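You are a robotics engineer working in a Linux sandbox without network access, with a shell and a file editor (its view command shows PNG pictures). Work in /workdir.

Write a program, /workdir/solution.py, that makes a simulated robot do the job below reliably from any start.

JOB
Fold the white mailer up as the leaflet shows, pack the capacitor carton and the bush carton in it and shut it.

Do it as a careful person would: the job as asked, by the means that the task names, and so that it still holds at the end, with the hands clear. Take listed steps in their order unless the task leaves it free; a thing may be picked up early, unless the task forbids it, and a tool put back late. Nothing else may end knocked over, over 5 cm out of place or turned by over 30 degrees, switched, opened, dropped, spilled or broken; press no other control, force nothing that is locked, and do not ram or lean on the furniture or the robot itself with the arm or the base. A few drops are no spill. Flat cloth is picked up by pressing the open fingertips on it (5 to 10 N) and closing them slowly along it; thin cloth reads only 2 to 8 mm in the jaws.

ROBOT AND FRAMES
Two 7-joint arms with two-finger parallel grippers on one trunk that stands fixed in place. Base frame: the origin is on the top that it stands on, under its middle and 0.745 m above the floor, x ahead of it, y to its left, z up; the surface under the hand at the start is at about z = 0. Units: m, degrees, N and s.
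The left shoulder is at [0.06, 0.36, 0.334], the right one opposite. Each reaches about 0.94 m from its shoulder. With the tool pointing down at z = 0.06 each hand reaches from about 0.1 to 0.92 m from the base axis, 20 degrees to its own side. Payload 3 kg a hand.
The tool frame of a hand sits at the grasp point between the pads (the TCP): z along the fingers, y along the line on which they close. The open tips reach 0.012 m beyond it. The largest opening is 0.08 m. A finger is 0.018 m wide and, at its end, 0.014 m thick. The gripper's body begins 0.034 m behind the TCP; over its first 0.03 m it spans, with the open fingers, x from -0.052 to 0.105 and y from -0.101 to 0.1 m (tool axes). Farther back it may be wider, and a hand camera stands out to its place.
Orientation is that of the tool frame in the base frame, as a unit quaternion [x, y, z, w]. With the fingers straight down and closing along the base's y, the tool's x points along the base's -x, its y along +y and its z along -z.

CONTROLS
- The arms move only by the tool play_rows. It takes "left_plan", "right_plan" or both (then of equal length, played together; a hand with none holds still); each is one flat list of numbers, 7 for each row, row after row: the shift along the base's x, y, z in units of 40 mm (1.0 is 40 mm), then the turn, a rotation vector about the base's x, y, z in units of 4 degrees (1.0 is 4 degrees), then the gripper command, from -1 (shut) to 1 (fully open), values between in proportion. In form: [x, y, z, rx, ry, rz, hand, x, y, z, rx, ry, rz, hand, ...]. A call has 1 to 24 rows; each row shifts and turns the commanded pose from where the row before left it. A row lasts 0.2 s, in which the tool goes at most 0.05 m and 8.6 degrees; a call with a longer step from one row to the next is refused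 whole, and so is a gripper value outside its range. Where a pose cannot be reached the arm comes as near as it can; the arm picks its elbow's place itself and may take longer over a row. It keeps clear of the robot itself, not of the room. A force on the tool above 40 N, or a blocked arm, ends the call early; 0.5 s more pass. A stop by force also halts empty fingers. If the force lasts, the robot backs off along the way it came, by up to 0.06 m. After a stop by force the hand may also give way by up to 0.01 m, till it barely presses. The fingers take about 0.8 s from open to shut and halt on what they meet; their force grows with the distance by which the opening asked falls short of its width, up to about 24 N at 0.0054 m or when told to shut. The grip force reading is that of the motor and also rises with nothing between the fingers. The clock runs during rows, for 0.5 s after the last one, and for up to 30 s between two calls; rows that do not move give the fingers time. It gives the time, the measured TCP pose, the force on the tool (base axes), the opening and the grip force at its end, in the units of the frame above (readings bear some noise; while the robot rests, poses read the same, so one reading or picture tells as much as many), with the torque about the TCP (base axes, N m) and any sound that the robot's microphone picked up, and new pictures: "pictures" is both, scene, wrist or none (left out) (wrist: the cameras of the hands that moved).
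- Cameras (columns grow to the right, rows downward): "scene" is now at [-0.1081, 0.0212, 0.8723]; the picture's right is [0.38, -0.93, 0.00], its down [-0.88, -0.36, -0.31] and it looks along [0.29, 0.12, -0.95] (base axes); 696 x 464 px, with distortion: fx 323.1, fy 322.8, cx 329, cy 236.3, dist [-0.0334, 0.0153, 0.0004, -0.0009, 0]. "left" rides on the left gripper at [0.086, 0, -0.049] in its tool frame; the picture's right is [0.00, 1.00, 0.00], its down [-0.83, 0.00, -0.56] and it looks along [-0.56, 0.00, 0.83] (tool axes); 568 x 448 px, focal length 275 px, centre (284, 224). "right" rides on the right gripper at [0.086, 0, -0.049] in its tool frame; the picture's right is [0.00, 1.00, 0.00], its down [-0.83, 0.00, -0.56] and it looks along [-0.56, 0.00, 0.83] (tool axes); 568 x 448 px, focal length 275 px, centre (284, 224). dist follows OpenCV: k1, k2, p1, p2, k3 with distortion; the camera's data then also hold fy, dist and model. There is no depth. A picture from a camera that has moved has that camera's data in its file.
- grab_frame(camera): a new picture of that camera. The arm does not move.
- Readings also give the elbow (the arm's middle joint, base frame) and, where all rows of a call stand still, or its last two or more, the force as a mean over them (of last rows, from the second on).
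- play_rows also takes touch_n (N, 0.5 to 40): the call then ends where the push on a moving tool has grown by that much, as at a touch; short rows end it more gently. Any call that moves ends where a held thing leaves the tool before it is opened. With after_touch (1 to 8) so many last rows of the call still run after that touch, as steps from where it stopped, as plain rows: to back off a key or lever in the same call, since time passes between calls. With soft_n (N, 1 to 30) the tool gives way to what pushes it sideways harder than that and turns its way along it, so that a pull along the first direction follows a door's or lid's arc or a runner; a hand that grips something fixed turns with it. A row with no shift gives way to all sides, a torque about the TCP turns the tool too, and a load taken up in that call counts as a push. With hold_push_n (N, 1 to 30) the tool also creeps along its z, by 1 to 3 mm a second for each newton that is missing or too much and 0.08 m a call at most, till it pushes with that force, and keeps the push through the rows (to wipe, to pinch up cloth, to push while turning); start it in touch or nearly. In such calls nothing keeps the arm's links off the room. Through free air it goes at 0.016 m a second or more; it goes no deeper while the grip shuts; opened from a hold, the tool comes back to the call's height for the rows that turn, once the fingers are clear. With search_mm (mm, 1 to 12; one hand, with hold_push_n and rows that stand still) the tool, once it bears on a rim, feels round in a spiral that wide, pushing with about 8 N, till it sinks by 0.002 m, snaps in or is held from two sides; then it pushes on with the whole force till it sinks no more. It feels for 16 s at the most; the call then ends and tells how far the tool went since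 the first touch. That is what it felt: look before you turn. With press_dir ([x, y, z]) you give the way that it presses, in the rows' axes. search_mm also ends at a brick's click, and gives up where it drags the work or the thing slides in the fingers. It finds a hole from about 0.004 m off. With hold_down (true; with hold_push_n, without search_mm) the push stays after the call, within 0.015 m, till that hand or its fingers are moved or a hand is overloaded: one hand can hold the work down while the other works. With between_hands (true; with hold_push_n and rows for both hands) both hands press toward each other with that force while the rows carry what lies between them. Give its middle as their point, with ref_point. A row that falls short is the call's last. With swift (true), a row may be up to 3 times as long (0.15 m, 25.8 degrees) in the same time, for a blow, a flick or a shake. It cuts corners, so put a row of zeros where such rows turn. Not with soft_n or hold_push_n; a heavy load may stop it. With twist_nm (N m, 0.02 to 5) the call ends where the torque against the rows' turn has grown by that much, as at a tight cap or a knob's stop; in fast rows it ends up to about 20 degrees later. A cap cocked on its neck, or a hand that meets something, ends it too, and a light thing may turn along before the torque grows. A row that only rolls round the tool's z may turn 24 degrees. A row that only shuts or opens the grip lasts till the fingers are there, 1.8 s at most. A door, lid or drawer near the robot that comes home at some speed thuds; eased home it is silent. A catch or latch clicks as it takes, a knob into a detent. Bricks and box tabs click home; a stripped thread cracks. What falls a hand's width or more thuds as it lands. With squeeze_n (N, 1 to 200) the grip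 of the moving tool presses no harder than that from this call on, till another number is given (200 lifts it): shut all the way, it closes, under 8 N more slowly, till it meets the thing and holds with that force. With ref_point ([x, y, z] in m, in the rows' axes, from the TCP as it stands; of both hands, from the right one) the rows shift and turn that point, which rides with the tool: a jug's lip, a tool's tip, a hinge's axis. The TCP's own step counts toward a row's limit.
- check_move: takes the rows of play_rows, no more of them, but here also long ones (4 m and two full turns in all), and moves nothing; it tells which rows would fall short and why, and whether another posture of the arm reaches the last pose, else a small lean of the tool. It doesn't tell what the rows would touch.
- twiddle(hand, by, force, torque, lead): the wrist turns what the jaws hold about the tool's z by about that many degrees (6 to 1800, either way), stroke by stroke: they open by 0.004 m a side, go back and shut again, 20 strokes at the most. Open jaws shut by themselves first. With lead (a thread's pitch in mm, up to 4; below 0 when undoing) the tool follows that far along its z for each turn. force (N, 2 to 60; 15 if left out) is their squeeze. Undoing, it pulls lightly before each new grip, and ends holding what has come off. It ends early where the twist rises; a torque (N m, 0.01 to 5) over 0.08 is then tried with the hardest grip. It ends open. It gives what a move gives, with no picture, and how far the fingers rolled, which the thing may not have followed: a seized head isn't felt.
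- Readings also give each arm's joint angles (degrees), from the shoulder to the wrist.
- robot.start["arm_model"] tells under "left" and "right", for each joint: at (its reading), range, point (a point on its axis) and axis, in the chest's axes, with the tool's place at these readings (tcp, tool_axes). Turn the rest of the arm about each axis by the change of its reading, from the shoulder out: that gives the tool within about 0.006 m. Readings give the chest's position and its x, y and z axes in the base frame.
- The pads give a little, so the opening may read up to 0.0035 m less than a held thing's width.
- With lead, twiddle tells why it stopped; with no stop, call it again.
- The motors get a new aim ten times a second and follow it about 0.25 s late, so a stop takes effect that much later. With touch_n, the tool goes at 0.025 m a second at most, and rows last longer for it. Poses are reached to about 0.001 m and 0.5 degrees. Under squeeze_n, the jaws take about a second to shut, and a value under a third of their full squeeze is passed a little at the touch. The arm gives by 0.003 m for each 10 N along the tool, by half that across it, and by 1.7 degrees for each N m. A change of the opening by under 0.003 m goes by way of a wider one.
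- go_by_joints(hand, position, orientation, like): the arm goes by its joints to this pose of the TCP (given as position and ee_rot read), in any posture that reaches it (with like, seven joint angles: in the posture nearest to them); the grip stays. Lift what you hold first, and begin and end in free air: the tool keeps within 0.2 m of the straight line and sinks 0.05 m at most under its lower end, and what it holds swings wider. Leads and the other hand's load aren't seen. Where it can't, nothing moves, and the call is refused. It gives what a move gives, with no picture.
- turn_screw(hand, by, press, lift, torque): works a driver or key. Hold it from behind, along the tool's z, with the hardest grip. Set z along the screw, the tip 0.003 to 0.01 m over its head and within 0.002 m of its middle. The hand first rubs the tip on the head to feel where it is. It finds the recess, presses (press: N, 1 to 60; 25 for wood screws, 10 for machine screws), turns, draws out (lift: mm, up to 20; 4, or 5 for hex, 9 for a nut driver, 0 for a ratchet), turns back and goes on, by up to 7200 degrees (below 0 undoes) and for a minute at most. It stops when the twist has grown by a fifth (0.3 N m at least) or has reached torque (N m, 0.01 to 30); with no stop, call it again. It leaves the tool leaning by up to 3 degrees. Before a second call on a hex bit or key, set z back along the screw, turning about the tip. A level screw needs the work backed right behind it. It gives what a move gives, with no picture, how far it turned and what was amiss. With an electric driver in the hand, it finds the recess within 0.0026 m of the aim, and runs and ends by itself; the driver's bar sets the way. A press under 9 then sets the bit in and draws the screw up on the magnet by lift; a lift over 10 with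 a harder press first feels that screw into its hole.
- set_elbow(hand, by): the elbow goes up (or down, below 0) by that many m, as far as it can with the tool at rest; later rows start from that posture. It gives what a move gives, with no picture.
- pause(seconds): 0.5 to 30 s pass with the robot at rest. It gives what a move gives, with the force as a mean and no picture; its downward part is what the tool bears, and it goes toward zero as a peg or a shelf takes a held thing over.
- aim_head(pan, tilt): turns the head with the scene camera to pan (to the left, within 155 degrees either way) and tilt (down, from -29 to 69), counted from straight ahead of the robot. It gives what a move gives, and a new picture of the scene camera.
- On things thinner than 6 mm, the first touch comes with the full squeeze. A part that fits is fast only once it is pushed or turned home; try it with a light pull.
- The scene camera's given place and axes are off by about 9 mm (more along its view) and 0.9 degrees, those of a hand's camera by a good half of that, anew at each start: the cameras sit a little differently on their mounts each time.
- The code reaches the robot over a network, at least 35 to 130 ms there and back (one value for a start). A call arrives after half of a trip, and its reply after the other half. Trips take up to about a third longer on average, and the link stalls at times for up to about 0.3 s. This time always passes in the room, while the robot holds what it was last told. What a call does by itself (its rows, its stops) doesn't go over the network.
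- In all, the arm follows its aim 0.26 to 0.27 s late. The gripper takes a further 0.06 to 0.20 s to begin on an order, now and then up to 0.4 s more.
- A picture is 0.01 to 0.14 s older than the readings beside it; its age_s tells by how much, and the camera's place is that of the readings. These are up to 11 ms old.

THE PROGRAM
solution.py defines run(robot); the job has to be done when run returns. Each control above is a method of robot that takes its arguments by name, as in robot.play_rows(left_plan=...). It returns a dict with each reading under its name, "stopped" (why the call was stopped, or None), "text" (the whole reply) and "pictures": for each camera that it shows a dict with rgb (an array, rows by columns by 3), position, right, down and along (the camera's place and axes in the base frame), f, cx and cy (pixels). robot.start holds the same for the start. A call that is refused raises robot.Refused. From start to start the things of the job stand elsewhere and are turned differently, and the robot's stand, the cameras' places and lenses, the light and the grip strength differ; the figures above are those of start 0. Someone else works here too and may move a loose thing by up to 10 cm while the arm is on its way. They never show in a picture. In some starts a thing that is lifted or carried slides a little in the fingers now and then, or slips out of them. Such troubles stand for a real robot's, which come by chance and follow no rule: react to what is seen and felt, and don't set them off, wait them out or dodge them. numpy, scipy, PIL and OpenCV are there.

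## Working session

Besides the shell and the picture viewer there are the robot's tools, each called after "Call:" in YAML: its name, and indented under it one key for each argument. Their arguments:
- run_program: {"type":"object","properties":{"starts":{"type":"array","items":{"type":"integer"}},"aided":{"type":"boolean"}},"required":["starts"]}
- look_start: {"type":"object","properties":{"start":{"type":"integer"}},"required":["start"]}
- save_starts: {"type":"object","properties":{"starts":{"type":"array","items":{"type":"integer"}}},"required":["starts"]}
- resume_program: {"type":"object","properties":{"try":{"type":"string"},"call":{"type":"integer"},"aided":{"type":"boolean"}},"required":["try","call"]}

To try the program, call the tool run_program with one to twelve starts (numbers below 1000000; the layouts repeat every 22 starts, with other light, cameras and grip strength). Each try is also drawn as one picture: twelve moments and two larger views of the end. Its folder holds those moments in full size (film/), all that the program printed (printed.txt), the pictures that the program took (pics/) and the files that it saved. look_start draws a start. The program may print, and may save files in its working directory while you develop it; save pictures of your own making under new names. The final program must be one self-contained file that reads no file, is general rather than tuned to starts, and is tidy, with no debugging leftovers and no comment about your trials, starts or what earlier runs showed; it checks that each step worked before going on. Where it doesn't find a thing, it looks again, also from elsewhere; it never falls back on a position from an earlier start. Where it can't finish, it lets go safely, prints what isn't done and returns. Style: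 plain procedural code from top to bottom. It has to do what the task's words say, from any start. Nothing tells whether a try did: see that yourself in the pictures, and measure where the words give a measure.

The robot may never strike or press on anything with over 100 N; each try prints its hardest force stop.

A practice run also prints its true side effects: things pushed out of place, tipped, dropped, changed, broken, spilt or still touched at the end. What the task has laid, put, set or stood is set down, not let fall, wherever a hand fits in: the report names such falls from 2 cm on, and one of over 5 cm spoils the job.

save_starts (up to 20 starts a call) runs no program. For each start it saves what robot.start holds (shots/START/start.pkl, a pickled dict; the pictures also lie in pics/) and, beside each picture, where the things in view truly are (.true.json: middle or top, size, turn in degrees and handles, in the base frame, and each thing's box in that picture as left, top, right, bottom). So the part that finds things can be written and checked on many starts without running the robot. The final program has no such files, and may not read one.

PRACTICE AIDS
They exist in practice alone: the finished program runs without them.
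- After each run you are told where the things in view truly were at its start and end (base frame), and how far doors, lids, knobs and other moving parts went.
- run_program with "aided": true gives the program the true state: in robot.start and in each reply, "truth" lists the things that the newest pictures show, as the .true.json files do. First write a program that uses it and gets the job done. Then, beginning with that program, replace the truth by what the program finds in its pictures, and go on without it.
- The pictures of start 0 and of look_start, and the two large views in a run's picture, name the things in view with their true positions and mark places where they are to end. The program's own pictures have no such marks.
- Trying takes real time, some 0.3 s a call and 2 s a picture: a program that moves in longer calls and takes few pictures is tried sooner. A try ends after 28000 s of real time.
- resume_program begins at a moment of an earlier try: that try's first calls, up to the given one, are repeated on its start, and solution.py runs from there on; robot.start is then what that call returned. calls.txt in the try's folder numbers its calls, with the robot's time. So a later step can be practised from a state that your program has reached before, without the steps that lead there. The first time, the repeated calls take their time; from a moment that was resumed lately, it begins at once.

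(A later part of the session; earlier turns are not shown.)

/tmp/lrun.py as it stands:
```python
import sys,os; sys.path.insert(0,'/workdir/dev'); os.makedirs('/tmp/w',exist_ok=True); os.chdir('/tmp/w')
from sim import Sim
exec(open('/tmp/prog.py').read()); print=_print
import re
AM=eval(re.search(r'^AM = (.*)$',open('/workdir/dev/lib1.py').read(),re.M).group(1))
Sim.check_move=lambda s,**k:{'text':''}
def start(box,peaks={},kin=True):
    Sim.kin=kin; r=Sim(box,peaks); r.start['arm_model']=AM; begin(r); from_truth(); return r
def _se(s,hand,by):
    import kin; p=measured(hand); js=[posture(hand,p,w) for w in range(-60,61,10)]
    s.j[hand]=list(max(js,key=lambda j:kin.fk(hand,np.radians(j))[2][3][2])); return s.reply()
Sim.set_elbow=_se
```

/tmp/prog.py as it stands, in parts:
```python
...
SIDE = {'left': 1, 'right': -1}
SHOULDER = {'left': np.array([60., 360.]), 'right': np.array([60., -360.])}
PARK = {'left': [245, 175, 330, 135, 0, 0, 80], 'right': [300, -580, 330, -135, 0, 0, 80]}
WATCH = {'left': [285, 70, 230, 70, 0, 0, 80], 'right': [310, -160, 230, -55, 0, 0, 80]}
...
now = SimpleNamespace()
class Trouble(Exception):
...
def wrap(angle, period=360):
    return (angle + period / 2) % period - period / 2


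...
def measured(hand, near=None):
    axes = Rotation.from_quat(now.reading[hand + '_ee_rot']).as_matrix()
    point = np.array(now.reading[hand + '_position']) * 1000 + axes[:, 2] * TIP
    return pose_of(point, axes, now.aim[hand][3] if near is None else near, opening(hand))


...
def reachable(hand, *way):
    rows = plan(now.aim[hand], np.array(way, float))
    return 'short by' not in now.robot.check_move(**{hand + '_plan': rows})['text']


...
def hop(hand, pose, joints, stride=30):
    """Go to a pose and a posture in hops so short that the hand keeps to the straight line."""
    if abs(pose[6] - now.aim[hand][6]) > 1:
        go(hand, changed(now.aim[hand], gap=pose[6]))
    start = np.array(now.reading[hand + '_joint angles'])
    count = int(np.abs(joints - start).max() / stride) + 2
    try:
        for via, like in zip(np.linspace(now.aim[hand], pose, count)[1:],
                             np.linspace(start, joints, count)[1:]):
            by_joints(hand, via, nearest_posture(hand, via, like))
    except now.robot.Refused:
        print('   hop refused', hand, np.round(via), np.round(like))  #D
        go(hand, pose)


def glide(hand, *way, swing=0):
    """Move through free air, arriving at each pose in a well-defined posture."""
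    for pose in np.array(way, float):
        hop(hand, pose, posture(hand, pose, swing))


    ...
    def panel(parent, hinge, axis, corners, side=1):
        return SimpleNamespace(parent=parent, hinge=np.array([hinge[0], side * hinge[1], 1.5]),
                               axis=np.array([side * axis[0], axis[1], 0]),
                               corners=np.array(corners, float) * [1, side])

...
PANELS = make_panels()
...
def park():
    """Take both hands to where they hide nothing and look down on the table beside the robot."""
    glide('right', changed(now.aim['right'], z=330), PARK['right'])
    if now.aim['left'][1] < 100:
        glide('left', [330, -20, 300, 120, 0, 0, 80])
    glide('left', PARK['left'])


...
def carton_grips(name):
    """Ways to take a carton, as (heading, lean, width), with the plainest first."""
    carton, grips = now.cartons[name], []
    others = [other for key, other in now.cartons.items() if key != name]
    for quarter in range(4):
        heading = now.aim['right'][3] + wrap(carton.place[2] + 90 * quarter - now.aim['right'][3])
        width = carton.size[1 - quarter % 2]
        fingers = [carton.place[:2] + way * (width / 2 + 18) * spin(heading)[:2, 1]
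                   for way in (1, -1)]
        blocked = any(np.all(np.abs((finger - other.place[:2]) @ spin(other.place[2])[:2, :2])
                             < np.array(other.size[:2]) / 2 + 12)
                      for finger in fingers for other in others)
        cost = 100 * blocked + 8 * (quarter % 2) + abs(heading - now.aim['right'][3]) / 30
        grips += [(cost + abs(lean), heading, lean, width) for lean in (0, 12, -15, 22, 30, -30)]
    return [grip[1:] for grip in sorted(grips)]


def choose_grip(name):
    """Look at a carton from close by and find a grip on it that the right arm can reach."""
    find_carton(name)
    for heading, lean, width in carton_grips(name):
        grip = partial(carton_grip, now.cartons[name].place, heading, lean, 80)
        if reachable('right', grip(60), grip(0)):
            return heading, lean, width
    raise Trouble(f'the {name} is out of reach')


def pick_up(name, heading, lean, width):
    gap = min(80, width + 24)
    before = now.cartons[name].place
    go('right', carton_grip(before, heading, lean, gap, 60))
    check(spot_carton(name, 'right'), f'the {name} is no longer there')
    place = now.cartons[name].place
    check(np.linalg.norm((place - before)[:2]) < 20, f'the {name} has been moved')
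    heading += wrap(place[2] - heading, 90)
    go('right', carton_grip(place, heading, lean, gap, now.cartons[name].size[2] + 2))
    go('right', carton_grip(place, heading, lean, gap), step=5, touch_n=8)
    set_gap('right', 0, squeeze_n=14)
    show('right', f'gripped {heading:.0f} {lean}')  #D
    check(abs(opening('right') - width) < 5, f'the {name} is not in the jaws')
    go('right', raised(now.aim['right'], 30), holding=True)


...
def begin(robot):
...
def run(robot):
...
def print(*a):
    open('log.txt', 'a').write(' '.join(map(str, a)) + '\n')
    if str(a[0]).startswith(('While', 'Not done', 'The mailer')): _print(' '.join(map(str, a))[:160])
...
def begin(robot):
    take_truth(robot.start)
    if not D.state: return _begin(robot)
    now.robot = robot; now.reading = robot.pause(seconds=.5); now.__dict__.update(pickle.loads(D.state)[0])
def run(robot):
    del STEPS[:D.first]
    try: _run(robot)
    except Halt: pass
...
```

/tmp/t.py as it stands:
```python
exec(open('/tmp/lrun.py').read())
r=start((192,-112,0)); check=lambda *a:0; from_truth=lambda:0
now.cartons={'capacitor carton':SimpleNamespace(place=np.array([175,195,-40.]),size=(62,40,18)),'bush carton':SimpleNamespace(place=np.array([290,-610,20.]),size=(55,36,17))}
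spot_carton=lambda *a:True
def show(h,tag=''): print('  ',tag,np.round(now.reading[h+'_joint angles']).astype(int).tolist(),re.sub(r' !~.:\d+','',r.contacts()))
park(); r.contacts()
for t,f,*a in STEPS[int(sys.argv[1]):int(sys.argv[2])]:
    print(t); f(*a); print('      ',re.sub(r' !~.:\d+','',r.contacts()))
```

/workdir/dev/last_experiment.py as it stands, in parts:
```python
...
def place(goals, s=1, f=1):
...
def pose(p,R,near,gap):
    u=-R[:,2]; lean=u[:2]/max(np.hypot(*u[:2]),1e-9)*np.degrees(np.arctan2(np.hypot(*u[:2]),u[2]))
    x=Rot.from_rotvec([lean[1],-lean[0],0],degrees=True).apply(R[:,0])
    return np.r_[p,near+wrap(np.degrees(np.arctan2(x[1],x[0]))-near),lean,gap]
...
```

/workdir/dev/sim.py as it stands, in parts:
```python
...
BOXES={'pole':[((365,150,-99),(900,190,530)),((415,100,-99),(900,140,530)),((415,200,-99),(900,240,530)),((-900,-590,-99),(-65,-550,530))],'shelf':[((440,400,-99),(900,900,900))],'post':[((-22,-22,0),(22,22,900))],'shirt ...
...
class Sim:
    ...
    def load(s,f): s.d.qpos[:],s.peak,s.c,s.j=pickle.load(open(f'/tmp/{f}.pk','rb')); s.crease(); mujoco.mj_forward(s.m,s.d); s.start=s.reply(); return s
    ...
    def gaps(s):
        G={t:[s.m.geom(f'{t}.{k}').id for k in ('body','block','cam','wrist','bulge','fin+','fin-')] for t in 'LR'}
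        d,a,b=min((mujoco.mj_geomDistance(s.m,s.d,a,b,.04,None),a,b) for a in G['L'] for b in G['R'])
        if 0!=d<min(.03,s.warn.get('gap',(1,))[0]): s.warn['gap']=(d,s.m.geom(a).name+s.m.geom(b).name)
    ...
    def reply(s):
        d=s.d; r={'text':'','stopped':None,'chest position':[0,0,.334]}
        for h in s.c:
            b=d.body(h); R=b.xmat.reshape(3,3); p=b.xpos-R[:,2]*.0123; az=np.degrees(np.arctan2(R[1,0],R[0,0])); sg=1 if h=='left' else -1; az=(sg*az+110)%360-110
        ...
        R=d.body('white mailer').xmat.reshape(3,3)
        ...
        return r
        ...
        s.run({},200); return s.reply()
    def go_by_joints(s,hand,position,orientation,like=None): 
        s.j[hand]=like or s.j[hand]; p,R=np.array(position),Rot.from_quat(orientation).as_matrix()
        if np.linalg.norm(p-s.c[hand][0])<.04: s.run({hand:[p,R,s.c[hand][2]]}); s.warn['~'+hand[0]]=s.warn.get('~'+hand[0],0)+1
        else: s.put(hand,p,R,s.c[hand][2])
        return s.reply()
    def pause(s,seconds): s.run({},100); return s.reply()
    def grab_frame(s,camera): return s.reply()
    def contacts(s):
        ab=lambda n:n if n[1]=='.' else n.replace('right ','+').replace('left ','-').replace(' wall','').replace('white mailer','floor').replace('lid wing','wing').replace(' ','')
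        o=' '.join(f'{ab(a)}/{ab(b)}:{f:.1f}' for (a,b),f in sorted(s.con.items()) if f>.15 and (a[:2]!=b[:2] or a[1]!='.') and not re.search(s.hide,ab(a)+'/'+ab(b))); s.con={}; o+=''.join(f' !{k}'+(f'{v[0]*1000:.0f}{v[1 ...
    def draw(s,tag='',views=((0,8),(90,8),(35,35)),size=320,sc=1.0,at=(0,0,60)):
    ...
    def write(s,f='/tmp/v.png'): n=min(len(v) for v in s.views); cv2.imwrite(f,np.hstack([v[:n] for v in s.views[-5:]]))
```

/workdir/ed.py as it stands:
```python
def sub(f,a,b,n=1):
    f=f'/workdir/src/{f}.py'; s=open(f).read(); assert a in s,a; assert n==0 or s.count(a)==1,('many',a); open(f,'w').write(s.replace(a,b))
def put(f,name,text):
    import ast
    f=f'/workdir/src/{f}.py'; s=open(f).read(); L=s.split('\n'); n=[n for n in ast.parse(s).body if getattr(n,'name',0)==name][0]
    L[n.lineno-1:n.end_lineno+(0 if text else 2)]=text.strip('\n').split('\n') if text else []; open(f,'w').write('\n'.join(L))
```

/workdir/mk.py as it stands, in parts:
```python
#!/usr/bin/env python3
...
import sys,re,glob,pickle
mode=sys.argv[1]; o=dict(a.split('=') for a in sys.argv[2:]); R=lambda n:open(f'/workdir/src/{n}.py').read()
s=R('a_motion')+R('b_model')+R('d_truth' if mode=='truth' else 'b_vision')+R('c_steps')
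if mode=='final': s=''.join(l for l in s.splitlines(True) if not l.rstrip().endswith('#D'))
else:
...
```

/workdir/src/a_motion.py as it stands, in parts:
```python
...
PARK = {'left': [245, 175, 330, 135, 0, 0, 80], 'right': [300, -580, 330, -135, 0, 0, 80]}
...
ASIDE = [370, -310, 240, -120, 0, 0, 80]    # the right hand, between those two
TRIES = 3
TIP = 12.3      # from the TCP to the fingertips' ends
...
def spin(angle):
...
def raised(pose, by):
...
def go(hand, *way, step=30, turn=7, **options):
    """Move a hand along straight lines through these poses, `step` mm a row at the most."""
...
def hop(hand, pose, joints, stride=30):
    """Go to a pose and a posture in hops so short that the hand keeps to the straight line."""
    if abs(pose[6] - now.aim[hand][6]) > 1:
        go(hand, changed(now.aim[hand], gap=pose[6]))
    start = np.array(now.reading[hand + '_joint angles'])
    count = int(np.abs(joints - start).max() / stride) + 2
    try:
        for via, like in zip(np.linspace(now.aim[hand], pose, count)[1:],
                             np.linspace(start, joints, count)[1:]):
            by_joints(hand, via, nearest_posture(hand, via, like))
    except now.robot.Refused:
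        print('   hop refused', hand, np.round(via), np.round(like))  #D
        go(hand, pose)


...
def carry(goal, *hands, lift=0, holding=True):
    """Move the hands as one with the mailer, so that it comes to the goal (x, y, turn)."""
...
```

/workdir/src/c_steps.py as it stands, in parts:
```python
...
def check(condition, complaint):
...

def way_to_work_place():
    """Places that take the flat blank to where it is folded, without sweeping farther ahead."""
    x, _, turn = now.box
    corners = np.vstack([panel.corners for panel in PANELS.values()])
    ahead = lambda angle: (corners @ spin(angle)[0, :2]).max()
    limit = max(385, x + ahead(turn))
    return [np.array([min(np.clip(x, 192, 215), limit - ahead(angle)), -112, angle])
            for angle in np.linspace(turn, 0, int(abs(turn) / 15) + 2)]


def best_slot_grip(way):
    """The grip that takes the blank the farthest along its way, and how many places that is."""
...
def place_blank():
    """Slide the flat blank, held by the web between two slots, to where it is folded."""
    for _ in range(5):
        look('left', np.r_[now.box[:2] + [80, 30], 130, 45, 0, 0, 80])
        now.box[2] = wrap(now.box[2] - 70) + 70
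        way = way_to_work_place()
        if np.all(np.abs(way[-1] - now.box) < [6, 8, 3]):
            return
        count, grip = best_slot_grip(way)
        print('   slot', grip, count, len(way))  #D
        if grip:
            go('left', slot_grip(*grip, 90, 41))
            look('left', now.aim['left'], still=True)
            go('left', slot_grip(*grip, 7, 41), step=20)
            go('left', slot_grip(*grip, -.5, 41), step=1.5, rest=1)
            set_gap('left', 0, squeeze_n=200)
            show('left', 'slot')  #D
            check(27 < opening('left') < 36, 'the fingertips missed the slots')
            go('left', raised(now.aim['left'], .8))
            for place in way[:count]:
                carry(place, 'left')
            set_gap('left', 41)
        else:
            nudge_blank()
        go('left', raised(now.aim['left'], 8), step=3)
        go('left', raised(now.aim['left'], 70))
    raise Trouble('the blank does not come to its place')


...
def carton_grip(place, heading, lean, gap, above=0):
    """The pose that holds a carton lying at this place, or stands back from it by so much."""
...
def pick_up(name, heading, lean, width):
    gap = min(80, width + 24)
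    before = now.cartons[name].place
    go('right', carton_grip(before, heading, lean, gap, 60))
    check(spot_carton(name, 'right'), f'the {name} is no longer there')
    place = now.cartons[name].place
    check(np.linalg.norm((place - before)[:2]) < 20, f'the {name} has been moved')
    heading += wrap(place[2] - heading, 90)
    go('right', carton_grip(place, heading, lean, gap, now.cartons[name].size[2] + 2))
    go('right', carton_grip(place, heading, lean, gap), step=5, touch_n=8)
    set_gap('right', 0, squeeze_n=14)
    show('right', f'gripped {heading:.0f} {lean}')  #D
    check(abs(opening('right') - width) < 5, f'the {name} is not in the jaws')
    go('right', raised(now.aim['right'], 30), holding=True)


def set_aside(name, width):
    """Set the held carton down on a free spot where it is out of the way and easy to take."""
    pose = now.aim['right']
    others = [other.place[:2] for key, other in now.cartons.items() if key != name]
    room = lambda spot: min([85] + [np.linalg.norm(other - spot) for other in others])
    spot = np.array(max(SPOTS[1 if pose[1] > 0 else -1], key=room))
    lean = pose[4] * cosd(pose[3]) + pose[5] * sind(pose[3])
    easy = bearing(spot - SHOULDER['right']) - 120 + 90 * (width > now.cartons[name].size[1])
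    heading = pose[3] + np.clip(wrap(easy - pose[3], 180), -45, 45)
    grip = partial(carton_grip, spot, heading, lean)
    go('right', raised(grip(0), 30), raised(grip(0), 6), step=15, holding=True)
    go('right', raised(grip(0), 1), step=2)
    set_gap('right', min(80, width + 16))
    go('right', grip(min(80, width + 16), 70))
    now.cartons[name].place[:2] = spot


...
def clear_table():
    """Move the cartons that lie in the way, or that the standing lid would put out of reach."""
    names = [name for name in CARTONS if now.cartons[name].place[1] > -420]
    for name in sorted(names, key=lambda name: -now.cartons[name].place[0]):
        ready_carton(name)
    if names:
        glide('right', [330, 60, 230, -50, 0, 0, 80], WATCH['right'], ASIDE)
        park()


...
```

```bash
cd /workdir; python3 - <<'E'
from ed import *
sub('a_motion',"[245, 175, 330, 135, 0, 0, 80]","[235, 115, 330, 75, 0, 0, 80]")
sub('c_steps',"""    if now.aim['left'][1] < 100:
        glide('left', [330, -20, 300, 120, 0, 0, 80])
""","""    if now.aim['left'][1] < 50:
        glide('left', [370, -60, 300, 80, 0, 0, 80])
""")
sub('c_steps',"""        grips += [(cost + abs(lean), heading, lean, width) for lean in (0, 12, -15, 22, 30, -30)]
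""","""        grips += [(cost + abs(lean) + 3 * abs(skew), heading + skew, lean, width)
                  for lean in (0, 12, -15, 22, 30, -30) for skew in (0, -9, 9)]
""")
sub('c_steps',"heading += wrap(place[2] - heading, 90)","heading += wrap(place[2] - before[2], 90)")
sub('c_steps',"""        grip = partial(carton_grip, now.cartons[name].place, heading, lean, 80)
""","""        grip = partial(carton_grip, now.cartons[name].place, heading, lean, min(80, width + 24))
""")
sub('a_motion',"""    return 'short by' not in now.robot.check_move(**{hand + '_plan': rows})['text']""","""    text = now.robot.check_move(**{hand + '_plan': rows})['text']
    open('texts.txt', 'a').write(f'CHECK {np.round(way[-1])} {text}\\n====\\n')  #D
    return 'short by' not in text""")
E
cat > /tmp/p.py <<'E'
exec(open('/tmp/lrun.py').read())
import pickle
for s in range(22):
    d=pickle.load(open(f'/workdir/shots/{s}/start.pkl','rb')); r=start((192,-112,0))
    for h in SIDE: r.j[h]=d[h+'_joint angles']; r.put(h,np.array(d[h+'_position']),Rotation.from_quat(d[h+'_ee_rot']).as_matrix(),.08)
    begin(r); r.contacts(); park(); glide('left',WATCH['left']); print(s,re.sub(r' !~.:\d+','',r.contacts()))
E
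python3 - <<'E'
import re
f='/workdir/dev/sim.py'; s=open(f).read()
old=s[s.index("    def go_by_joints"):s.index("    def pause")]
new='''    def go_by_joints(s,hand,position,orientation,like=None):
        p,R=np.array(position),Rot.from_quat(orientation).as_matrix()
        if s.kin:
            for j in np.linspace(s.j[hand],like,6)[1:-1]:
                a,b,_,_=kin.fk(hand,np.radians(j)); s.j[hand]=j; s.put(hand,a,b,s.c[hand][2]); s.gaps()
        s.j[hand]=like or s.j[hand]
        if np.linalg.norm(p-s.c[hand][0])<.04 and not s.kin: s.run({hand:[p,R,s.c[hand][2]]}); s.warn['~'+hand[0]]=s.warn.get('~'+hand[0],0)+1
        else: s.put(hand,p,R,s.c[hand][2]); s.gaps()
        return s.reply()
'''
open(f,'w').write(s.replace(old,new))
E
./mk.py truth out=/tmp/prog.py; python3 /tmp/p.py; python3 /tmp/t.py 2 8
```

```text
0  !Lpole:0 !Lshelf:0
1  !Lleaf:11
2 
3  !Lpole:-52
4  !Lpole:-9 !Lshelf:0
5  !Rpole:-10 !Lpole:0
6  !Lpole:-52
7 
8  !Lpole:-18
9  !Lpole:-11 !Lleaf:-59
10  !Lleaf:-0
11 
12 
13 
14  !Lpole:8
15  !Lpole:-0 !Lleaf:-49
16  !Rpole:0 !Rleaf:-18 !Lpole:0
17 
18  !Lpole:-2
19  !Lpole:-52
20  !Lpole:-19 !Lleaf:-76
21  !Lpole:-23 !Lshelf:0
measuring the left camera
       
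placing the blank
       
measuring the right camera
        !gap19L.blockR.wrist
raising the front wall
   press [54, 20, 24, 167, 45, -6, 32]  !Rj4:173 !Rpost:5
   push [43, 31, 15, 142, 2, -2, -127]  !Lpole:4 !gap-3L.bulgeR.wrist !Lleaf:-23
   lifted [26, 23, 33, 145, 7, 9, -131]  !Lleaf:-14 !gap-7L.bulgeR.wrist
   up [8, 29, 46, 142, 18, 26, -146]  !gap-4L.bulgeR.wrist !Lleaf:-16 !Lpole:2
   elbow [52, 20, 5, 139, 49, 36, -167] 
   over [49, 26, 6, 133, 50, 52, -168]  !Lleaf:6 !gap21L.bulgeR.wrist
        !gap7L.bulgeR.wrist !Lleaf:-1
creasing the back wall
   press [54, 21, 30, 168, 48, -9, 35]  !Rpost:3
   push [51, 29, 13, 145, 0, -5, -119]  !gap4L.bulgeR.wrist
   tipped [5, 28, 55, 144, 12, 22, -134]  !gap-1L.bulgeR.wrist
        !gap1L.bulgeR.wrist !Lpole:0 !Rpost:3 !Rj4:174
raising the back wall
   press [59, 30, -43, 164, -62, -23, 61]  !Rleaf:-4
   wing [-34, 21, 77, 160, -57, 5, 7] 
   over [61, 21, -16, 134, 54, 66, -86]  !Rleaf:-2 !Rj4:173 !Lpole:4 !Lleaf:-1
        !Lpole:4
```

```bash
cd /workdir; cat >> /tmp/lrun.py <<'E'
import sim
OFF={**dict.fromkeys((1,14),(350,-450)),**dict.fromkeys((2,8,9,10,15),(350,-350)),**dict.fromkeys((7,12,13,17,18),(300,-400)),**dict.fromkeys((11,20),(400,-400))}
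def layout(s):
    if s in OFF: x,y=OFF[s]; sim.BOXES['pole']=[((x+65,y+550,-99),(900,y+590,530))]
    else: sim.BOXES['pole']=[((-900,-590,-99),(-65,-550,530))]
E
sed -i 's/; r=start/; layout(s); r=start/; s/begin(r); r.contacts();/begin(r); print("   at start",r.contacts(),end=" | ");/' /tmp/p.py; python3 /tmp/p.py | sed 's/ !.leaf:-\?[0-9]*//g'
```

```text
   at start  !Lshelf:0 | 0  !Lshelf:0
   at start  | 1 
   at start  | 2 
   at start  | 3 
   at start  !Lshelf:0 | 4  !Lshelf:0
   at start  !Lshelf:7 | 5 
   at start  | 6 
   at start  | 7 
   at start  | 8 
   at start  | 9 
   at start  | 10 
   at start  | 11 
   at start  | 12 
   at start  | 13 
   at start  | 14 
   at start  | 15 
   at start  | 16 
   at start  | 17 
   at start  | 18 
   at start  | 19 
   at start  | 20 
   at start  !Lshelf:0 | 21  !Lshelf:0
```

```bash
cd /workdir; ./mk.py truth; cat > lg.sh <<'E'
#!/bin/bash
# lg.sh [tail lines] : logs of the latest run
n=$(ls runs | grep -E '^[0-9]+_' | sort -n | tail -1 | cut -d_ -f1); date
for d in runs/${n}_*; do echo $d; cut -c1-230 $d/log.txt | tail -n ${1:-200}; done
E
chmod +x lg.sh
```

```text
(no output)
```

Call:
run_program:
  starts: [0,7]
  aided: true

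```text
start 0: the program ran to its end; ended at 51 s after 103 calls; force stops 0; side effects: spare capacitor is still touched; picture: runs/113_start0/film.png
truly, at the start (base frame, m): white mailer middle [0.19, -0.055, 0.002], turned 111.0 degrees; capacitor carton middle [0.035, 0.228, 0.009], turned -47.0 degrees; white mailer inside top [0.187, -0.057, 0.003], turned 111.0 degrees; bush carton middle [0.17, 0.215, 0.009], turned -129.0 degrees; mailer leaflet middle [0.495, -0.199, 0.133], turned -80.0 degrees; yellow t-shirt middle [0.311, 0.308, 0.032], its own corners (two of the hem, then the upper outer ends) [[0.29, 0.365, 0.001], [0.337, 0.315, 0.001], [0.301, 0.202, 0.004], [0.275, 0.28, 0.001]], the middle of its top edge [0.278, 0.293, 0.059], 18% lying open; switch base leaflet middle [0.579, 0.662, 0.468], turned -90.0 degrees; green shorts middle [0.601, 0.264, 0.031], its own corners (two of the hem, then the upper outer ends) [[0.638, 0.233, 0.001], [0.675, 0.33, 0.002], [0.484, 0.33, 0.002], [0.559, 0.211, 0.002]], the middle of its top edge [0.5, 0.178, 0.001], 22% lying open; white mailer left front ear middle [0.304, -0.127, 0.002], turned to -0.0 degrees (shut 90.0, open 0.0); white mailer front wall middle [0.267, -0.026, 0.002], turned to 0.0 degrees (shut 90.0, open 0.0); white mailer right front ear middle [0.227, 0.075, 0.002], turned to -0.0 degrees (shut 90.0, open 0.0); white mailer left outer wall middle [0.233, -0.165, 0.002], turned to -0.0 degrees (shut 90.0, open 0.0); white mailer left wall top middle [0.245, -0.196, 0.002], turned to 0.0 degrees (shut 90.0, open 0.0); white mailer left inner wall middle [0.256, -0.226, 0.002], turned to 0.0 degrees (shut 90.0, open 0.0)
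truly, at the end (base frame, m): white mailer middle [0.19, -0.055, 0.002], turned 111.0 degrees; capacitor carton middle [0.041, 0.231, 0.038], turned -50.0 degrees; white mailer inside top [0.187, -0.057, 0.003], turned 111.0 degrees; bush carton middle [0.174, 0.195, 0.009], turned -84.0 degrees; white mailer right inner wall middle [0.125, 0.116, 0.002], turned to 0.0 degrees (shut 90.0, open 0.0); white mailer right wall top middle [0.136, 0.086, 0.002], turned to 0.0 degrees (shut 90.0, open 0.0); white mailer right outer wall middle [0.148, 0.055, 0.002], turned to -0.0 degrees (shut 90.0, open 0.0); white mailer right back ear middle [0.076, 0.017, 0.002], turned to 0.0 degrees (shut 90.0, open 0.0); white mailer right front ear middle [0.227, 0.075, 0.002], turned to -0.0 degrees (shut 90.0, open 0.0); white mailer right lid wing middle [0.003, -0.022, 0.002], turned to 0.0 degrees (shut 90.0, open 0.0); yellow t-shirt middle [0.311, 0.308, 0.032], its own corners (two of the hem, then the upper outer ends) [[0.29, 0.365, 0.001], [0.337, 0.315, 0.001], [0.301, 0.202, 0.004], [0.275, 0.28, 0.001]], the middle of its top edge [0.278, 0.293, 0.059], 18% lying open; white mailer back wall middle [0.114, -0.085, 0.002], turned to -0.0 degrees (shut 90.0, open 0.0); white mailer front wall middle [0.267, -0.026, 0.002], turned to 0.0 degrees (shut 90.0, open 0.0); white mailer lid middle [0.039, -0.113, 0.002], turned to -0.0 degrees (shut 90.0, open 0.0); green shorts middle [0.601, 0.264, 0.031], its own corners (two of the hem, then the upper outer ends) [[0.638, 0.233, 0.001], [0.675, 0.33, 0.002], [0.484, 0.33, 0.002], [0.559, 0.211, 0.002]], the middle of its top edge [0.5, 0.178, 0.001], 22% lying open; white mailer tuck flap middle [-0.033, -0.141, 0.002], turned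 to -0.0 degrees (shut 90.0, open 0.0)
truly, parts that move: white mailer left front ear turns from 90 (shut) to 0 (open) degrees: -0 at the start, -0 to -0 on the way, -0 at the end; white mailer front wall turns from 90 (shut) to 0 (open) degrees: 0 at the start, 0 to 0 on the way, 0 at the end; white mailer right front ear turns from 90 (shut) to 0 (open) degrees: -0 at the start, -0 to -0 on the way, -0 at the end; white mailer left outer wall turns from 90 (shut) to 0 (open) degrees: -0 at the start, -0 to -0 on the way, -0 at the end; white mailer left wall top turns from 90 (shut) to 0 (open) degrees: 0 at the start, 0 to 0 on the way, 0 at the end; white mailer left inner wall turns from 90 (shut) to 0 (open) degrees: 0 at the start, 0 to 0 on the way, 0 at the end; white mailer left back ear turns from 90 (shut) to 0 (open) degrees: 0 at the start, 0 to 0 on the way, 0 at the end; white mailer right inner wall turns from 90 (shut) to 0 (open) degrees: 0 at the start, 0 to 0 on the way, 0 at the end
While clearing the table: out of reach

start 7: the program ran to its end; ended at 41 s after 40 calls; force stops 0; side effects: spares mailer is still touched; picture: runs/113_start7/film.png
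truly, at the start (base frame, m): white mailer middle [0.199, -0.273, 0.002], turned 80.0 degrees; capacitor carton middle [0.285, -0.654, 0.009], turned 165.0 degrees; white mailer inside top [0.195, -0.273, 0.003], turned 80.0 degrees; bush carton middle [0.132, -0.67, 0.009], turned 44.0 degrees; yellow t-shirt middle [-0.011, -0.708, 0.032], its own corners (two of the hem, then the upper outer ends) [[0.01, -0.765, 0.001], [-0.037, -0.715, 0.001], [-0.001, -0.602, 0.004], [0.025, -0.68, 0.001]], the middle of its top edge [0.022, -0.693, 0.059], 18% lying open; white mailer right front ear middle [0.297, -0.182, 0.002], turned to -0.0 degrees (shut 90.0, open 0.0); white mailer right inner wall middle [0.232, -0.093, 0.002], turned to 0.0 degrees (shut 90.0, open 0.0); white mailer right wall top middle [0.226, -0.125, 0.002], turned to 0.0 degrees (shut 90.0, open 0.0); white mailer right outer wall middle [0.22, -0.157, 0.002], turned to -0.0 degrees (shut 90.0, open 0.0)
truly, at the end (base frame, m): white mailer middle [0.2, -0.16, 0.002], turned 80.0 degrees; capacitor carton middle [0.285, -0.654, 0.009], turned 165.0 degrees; white mailer inside top [0.196, -0.159, 0.003], turned 80.0 degrees; white mailer right outer wall middle [0.221, -0.044, 0.002], turned to 0.1 degrees (shut 90.0, open 0.0); white mailer right wall top middle [0.226, -0.012, 0.002], turned to -0.0 degrees (shut 90.0, open 0.0); white mailer right front ear middle [0.298, -0.068, 0.002], turned to 0.1 degrees (shut 90.0, open 0.0); white mailer right back ear middle [0.139, -0.04, 0.002], turned to 0.1 degrees (shut 90.0, open 0.0); white mailer right inner wall middle [0.232, 0.02, 0.002], turned to -0.0 degrees (shut 90.0, open 0.0); white mailer front wall middle [0.28, -0.175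, 0.002], turned to 0.2 degrees (shut 90.0, open 0.0); white mailer back wall middle [0.119, -0.146, 0.002], turned to -0.2 degrees (shut 90.0, open 0.0); white mailer right lid wing middle [0.057, -0.034, 0.002], turned to 0.1 degrees (shut 90.0, open 0.0); white mailer lid middle [0.04, -0.131, 0.002], turned to 0.0 degrees (shut 90.0, open 0.0); white mailer left outer wall middle [0.179, -0.276, 0.002], turned to 0.0 degrees (shut 90.0, open 0.0); white mailer left front ear middle [0.26, -0.281, 0.002], turned to 0.1 degrees (shut 90.0, open 0.0); white mailer left back ear middle [0.101, -0.252, 0.002], turned to 0.0 degrees (shut 90.0, open 0.0); white mailer left wall top middle [0.173, -0.309, 0.002], turned to 0.0 degrees (shut 90.0, open 0.0)
truly, parts that move: white mailer right front ear turns from 90 (shut) to 0 (open) degrees: -0 at the start, -0 to 0.1 on the way, 0.1 at the end; white mailer right inner wall turns from 90 (shut) to 0 (open) degrees: 0 at the start, 0 to 0 on the way, -0 at the end; white mailer right wall top turns from 90 (shut) to 0 (open) degrees: 0 at the start, 0 to 0 on the way, -0 at the end; white mailer right outer wall turns from 90 (shut) to 0 (open) degrees: -0 at the start, -0 to 0.1 on the way, 0.1 at the end; white mailer left inner wall turns from 90 (shut) to 0 (open) degrees: 0 at the start, 0 to 0 on the way, 0 at the end; white mailer left wall top turns from 90 (shut) to 0 (open) degrees: 0 at the start, 0 to 0 on the way, 0 at the end; white mailer left outer wall turns from 90 (shut) to 0 (open) degrees: -0 at the start, -0 to -0 on the way, 0 at the end; white mailer left front ear turns from 90 (shut) to 0 (open) degrees: -0 at the start, -0 to 0.1 on the way, 0.1 at the end
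While placing the blank: out of reach
```

```bash
cd /workdir; ./lg.sh
```

```text
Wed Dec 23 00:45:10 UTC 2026
runs/113_start0
0 finding the things t 1.1 box [0. 0. 0.]
1 clearing the table t 11.7 box [190. -55.  21.]
  gripped -39 0 r 79,259,8 F 0,-0,0 w54  @190,-55,21 t0 J 77,37,2,117,-3,26,-60 
  gripped -56 30 r -42,319,10 F 0,-0,0 w39  @190,-55,21 t0 J 55,46,39,127,38,-10,-83 
   !! ["right hand out of reach, approached as far as the arm can: row 2 (row 2: the arm would meet the robot's body; short by 0.014 m and 1.0 degrees)"]
While clearing the table: out of reach 
  TROUBLE l 337,208,330 F 0,-0,-1 w80  @190,-55,21 t0 J 16,-30,-1,147,-0,63,-75 
  TROUBLE r -35,318,39 F -12,-6,4 w40  @190,-55,21 t0 J 54,40,39,128,43,-4,-88 
runs/113_start7
0 finding the things t 1.1 box [0. 0. 0.]
1 clearing the table t 12.4 box [ 199. -273.  -10.]
2 measuring the left camera t 12.4 box [ 199. -273.  -10.]
   hop refused left [ 299. -273.  170.   90.    0.    0.   80.] [ 69.  31.   0.  96.   0.  52. -21.]
   hop refused left [ 299. -273.  170.   45.    0.    0.   80.] [ 66.  32.   4.  96.  -3.  52. -64.]
3 placing the blank t 23.9 box [ 199. -273.  -10.]
   hop refused left [ 279. -243.  130.   45.    0.    0.   80.] [ 70.  30.   0. 106.  -0.  44. -65.]
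   slot (1, -1) 2 2
  slot l 1,74,6 F 0,1,4 w31  @199,-275,-11 t0 J 48,45,16,130,-32,-24,-191 
   !! ['left hand out of reach, approached as far as the arm can: row 11 (row 11: joint 6, 7 at its end (1 is at the shoulder); short by 0.012 m and 1.0 degrees)']
While placing the blank: out of reach 
  TROUBLE l 9,28,6 F 0,-1,-0 w31  @200,-160,-10 t0 J 34,41,21,150,-25,-33,-208 
  TROUBLE r 181,-444,330 F 1,-0,0 w80  @200,-160,-10 t0 J -43,-42,0,155,0,67,-88 
```

```bash
cd /workdir; ls -l --time-style=full-iso runs/113_start0 runs/113_start7 | awk '{print $7,$9}' | cut -c1-8,19- | tr '\n' ' '; echo; grep -A3 CHECK runs/113_start7/texts.txt | cut -c1-500; cat runs/113_start7/calls.txt | tr '\n' ';' | cut -c1-1500; grep -c CHECK runs/113_start0/texts.txt; python3 -c "
import pickle;d=pickle.load(open('shots/0/start.pkl','rb'));print(d['arm_model']['left']['range'])"; tail -22 runs/113_start7/texts.txt | cut -c1-300
```

```text
    00:00:00 calls.txt 00:45:07 film 00:00:00 film.png 00:44:46 log.txt 00:44:36 pics 00:44:46 printed.txt 00:42:46 s00.pkl 00:43:07 s01.pkl 00:42:44 solution.py 00:44:46 texts.txt 00:43:02 v001.pkl 00:43:03 v002.pkl 00:43:05 v003.pkl 00:43:06 v004.pkl 00:43:07 v005.pkl 00:43:20 v006.pkl 00:43:24 v007.pkl 00:43:51 v008.pkl 00:43:54 v009.pkl 00:44:36 v010.pkl       00:00:00 calls.txt 00:44:21 film 00:00:00 film.png 00:43:54 log.txt 00:43:40 pics 00:43:54 printed.txt 00:42:51 s00.pkl 00:43:11 s01.pkl 00:43:11 s02.pkl 00:43:27 s03.pkl 00:42:49 solution.py 00:43:54 texts.txt 00:43:06 v001.pkl 00:43:07 v002.pkl 00:43:08 v003.pkl 00:43:10 v004.pkl 00:43:11 v005.pkl 00:43:18 v006.pkl 00:43:23 v007.pkl 00:43:27 v008.pkl 00:43:30 v009.pkl 00:43:40 v010.pkl 
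CHECK [199. -24.   5.  90.  -0. -35.  41.] left hand would fall short: row 1, 2, 3, 4 (row 1: the arm would meet the other arm; short by 0.045 m and 24.0 degrees; another posture of the arm reaches the last pose)
====
CHECK [214. -25.   5.  80.  -6. -34.  41.] left hand would fall short: row 1, 2, 3 (row 1: the arm would meet the other arm; short by 0.045 m and 24.0 degrees; another posture of the arm reaches the last pose)
====
CHECK [ 199. -186.    5.   90.   -0.  -35.   41.] left hand would fall short: row 1, 2, 3, 4 (row 1: the arm would meet the other arm; short by 0.108 m and 36.0 degrees; another posture of the arm reaches the last pose)
====
CHECK [ 186. -185.    5.   80.   -6.  -34.   41.] left hand would fall short: row 1, 2, 3 (row 1: the arm would meet the other arm; short by 0.108 m and 36.0 degrees; no clear posture reaches the last pose from here; it does with the tool turned by [-15.0, 3.0, 0.0] degrees about the base axes)
====
CHECK [199. -38.   5. -90.   0.  35.  41.] every row is in reach
====
time_s: 31.8
left_position: [0.2126, -0.1933, 0.1058]
1 1.1 s pause;2 2.1 s go_by_joints;3 3.7 s go_by_joints;4 5.1 s go_by_joints;5 6.6 s go_by_joints;6 8.1 s go_by_joints;7 9.5 s go_by_joints;8 10.9 s go_by_joints;9 12.4 s go_by_joints;10 12.4 s grab_frame;11 12.6 s grab_frame;12 12.7 s grab_frame;13 12.8 s grab_frame;14 12.9 s grab_frame;15 14.5 s go_by_joints;16 16.0 s go_by_joints;17 18.1 s play_rows;18 18.1 s grab_frame;19 19.5 s go_by_joints;20 22.2 s play_rows;21 22.2 s grab_frame;22 23.9 s go_by_joints;23 23.9 s grab_frame;24 25.8 s play_rows;25 25.9 s grab_frame;26 26.0 s check_move;27 26.1 s check_move;28 26.1 s check_move;29 26.2 s check_move;30 26.3 s check_move;31 31.8 s play_rows;32 31.9 s grab_frame;33 33.5 s play_rows;34 35.3 s play_rows;35 36.9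 s play_rows;36 37.7 s play_rows;37 40.5 s play_rows;
58
[[-164.0, 164.0], [-99.0, 99.0], [-164.0, 164.0], [6.0, 174.0], [-164.0, 164.0], [-33.0, 179.0], [-209.0, 119.0]]
left_position: [0.2144, -0.079, 0.016]
left_ee_rot: [-0.613, 0.732, -0.19, -0.231]
left_ft_force: [-0.1, -0.6, -0.2]
left_wrist_torque: [-0.06, -0.07, -0.08]
left_width: 0.0311
left_finger_force: 20.7
left_joint angles: [34.2, 40.9, 21.4, 149.5, -24.7, -33.0, -208.4]
left_elbow: [0.2608, 0.1852, 0.5224]
left hand out of reach, approached as far as the arm can: row 11 (row 11: joint 6, 7 at its end (1 is at the shoulder); short by 0.012 m and 1.0 degrees)
right_position: [0.2997, -0.5802, 0.3427]
right_ee_rot: [-0.381, 0.925, -0.001, 0.001]
right_ft_force: [0.8, -0.6, 0.5]
right_wrist_torque: [0.03, 0.01, -0.01]
right_width: 0.0803
right_finger_force: 0.0
right_joint angles: [-43.1, -41.7, 0.4, 154.9, 0.5, 66.6, -87.7]
right_elbow: [-0.0478, -0.2578, 0.6251]
left joints allow a turn about the tool's z of: [0.0, -360.0]
chest position: [-0.0001, 0.0001, 0.3338]
chest axes: [[1.0, 0.0, 0.0], [0.0, 1.0, 0.0], [0.0, 0.0, 1.0]]
head pan, tilt: [-48.1, 55.6]
====
```

```bash
cd /workdir; python3 - <<'E'
from ed import *
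sub('a_motion',"""TRIES = 3""","""ALOFT = [500, -440, 450, -135, 0, 0, 80]    # the right hand, with its arm well off the table
TRIES = 3""")
sub('a_motion',"""    except now.robot.Refused:
        print('   hop refused', hand, np.round(via), np.round(like))  #D""","""    except now.robot.Refused:
        print('   hop refused', hand, np.round(via), np.round(like), str(__import__('sys').exc_info()[1])[:110])  #D""")
sub('c_steps',"""        glide('right', [330, 60, 230, -50, 0, 0, 80], WATCH['right'], ASIDE)
        park()
""","""        glide('right', [330, 60, 230, -50, 0, 0, 80], raised(WATCH['right'], 80))
    glide('right', ALOFT)
    glide('left', PARK['left'])
""")
sub('c_steps',"""    go('right', raised(now.aim['right'], 30), holding=True)
""","""    go('right', carton_grip(place, heading, lean, 0, 30), holding=True)
""")
sub('c_steps',"""    go('right', raised(grip(0), 30), raised(grip(0), 6), step=15, holding=True)
""","""    away = np.r_[pose[:2] + 2 * pose[4:6], pose[2:]]
    go('right', away, raised(grip(0), 30), raised(grip(0), 6), step=15, holding=True)
""")
put('c_steps','way_to_work_place','''
def way_to_work_place():
    """Places that take the flat blank to where it is folded, without sweeping farther ahead."""
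    x, y, turn = now.box
    corners = np.vstack([panel.corners for panel in PANELS.values()])
    ahead = lambda angle: (corners @ spin(angle)[0, :2]).max()
    limit = max(385, x + ahead(turn))
    way = [np.array([min(np.clip(x, 192, 215), limit - ahead(angle)), -112, angle])
           for angle in np.linspace(turn, 0, int(abs(turn) / 15) + 2)]
    return list(np.linspace(now.box, way[0], int(abs(y + 112) / 50) + 2)[1:-1]) + way
''')
sub('c_steps',"""            for place in way[:count]:
                carry(place, 'left')
""","""            try:
                for place in way[:count]:
                    carry(place, 'left')
            except Trouble as trouble:
                check('out of reach' in str(trouble), trouble)
""")
E
./mk.py truth
```

```text
(no output)
```

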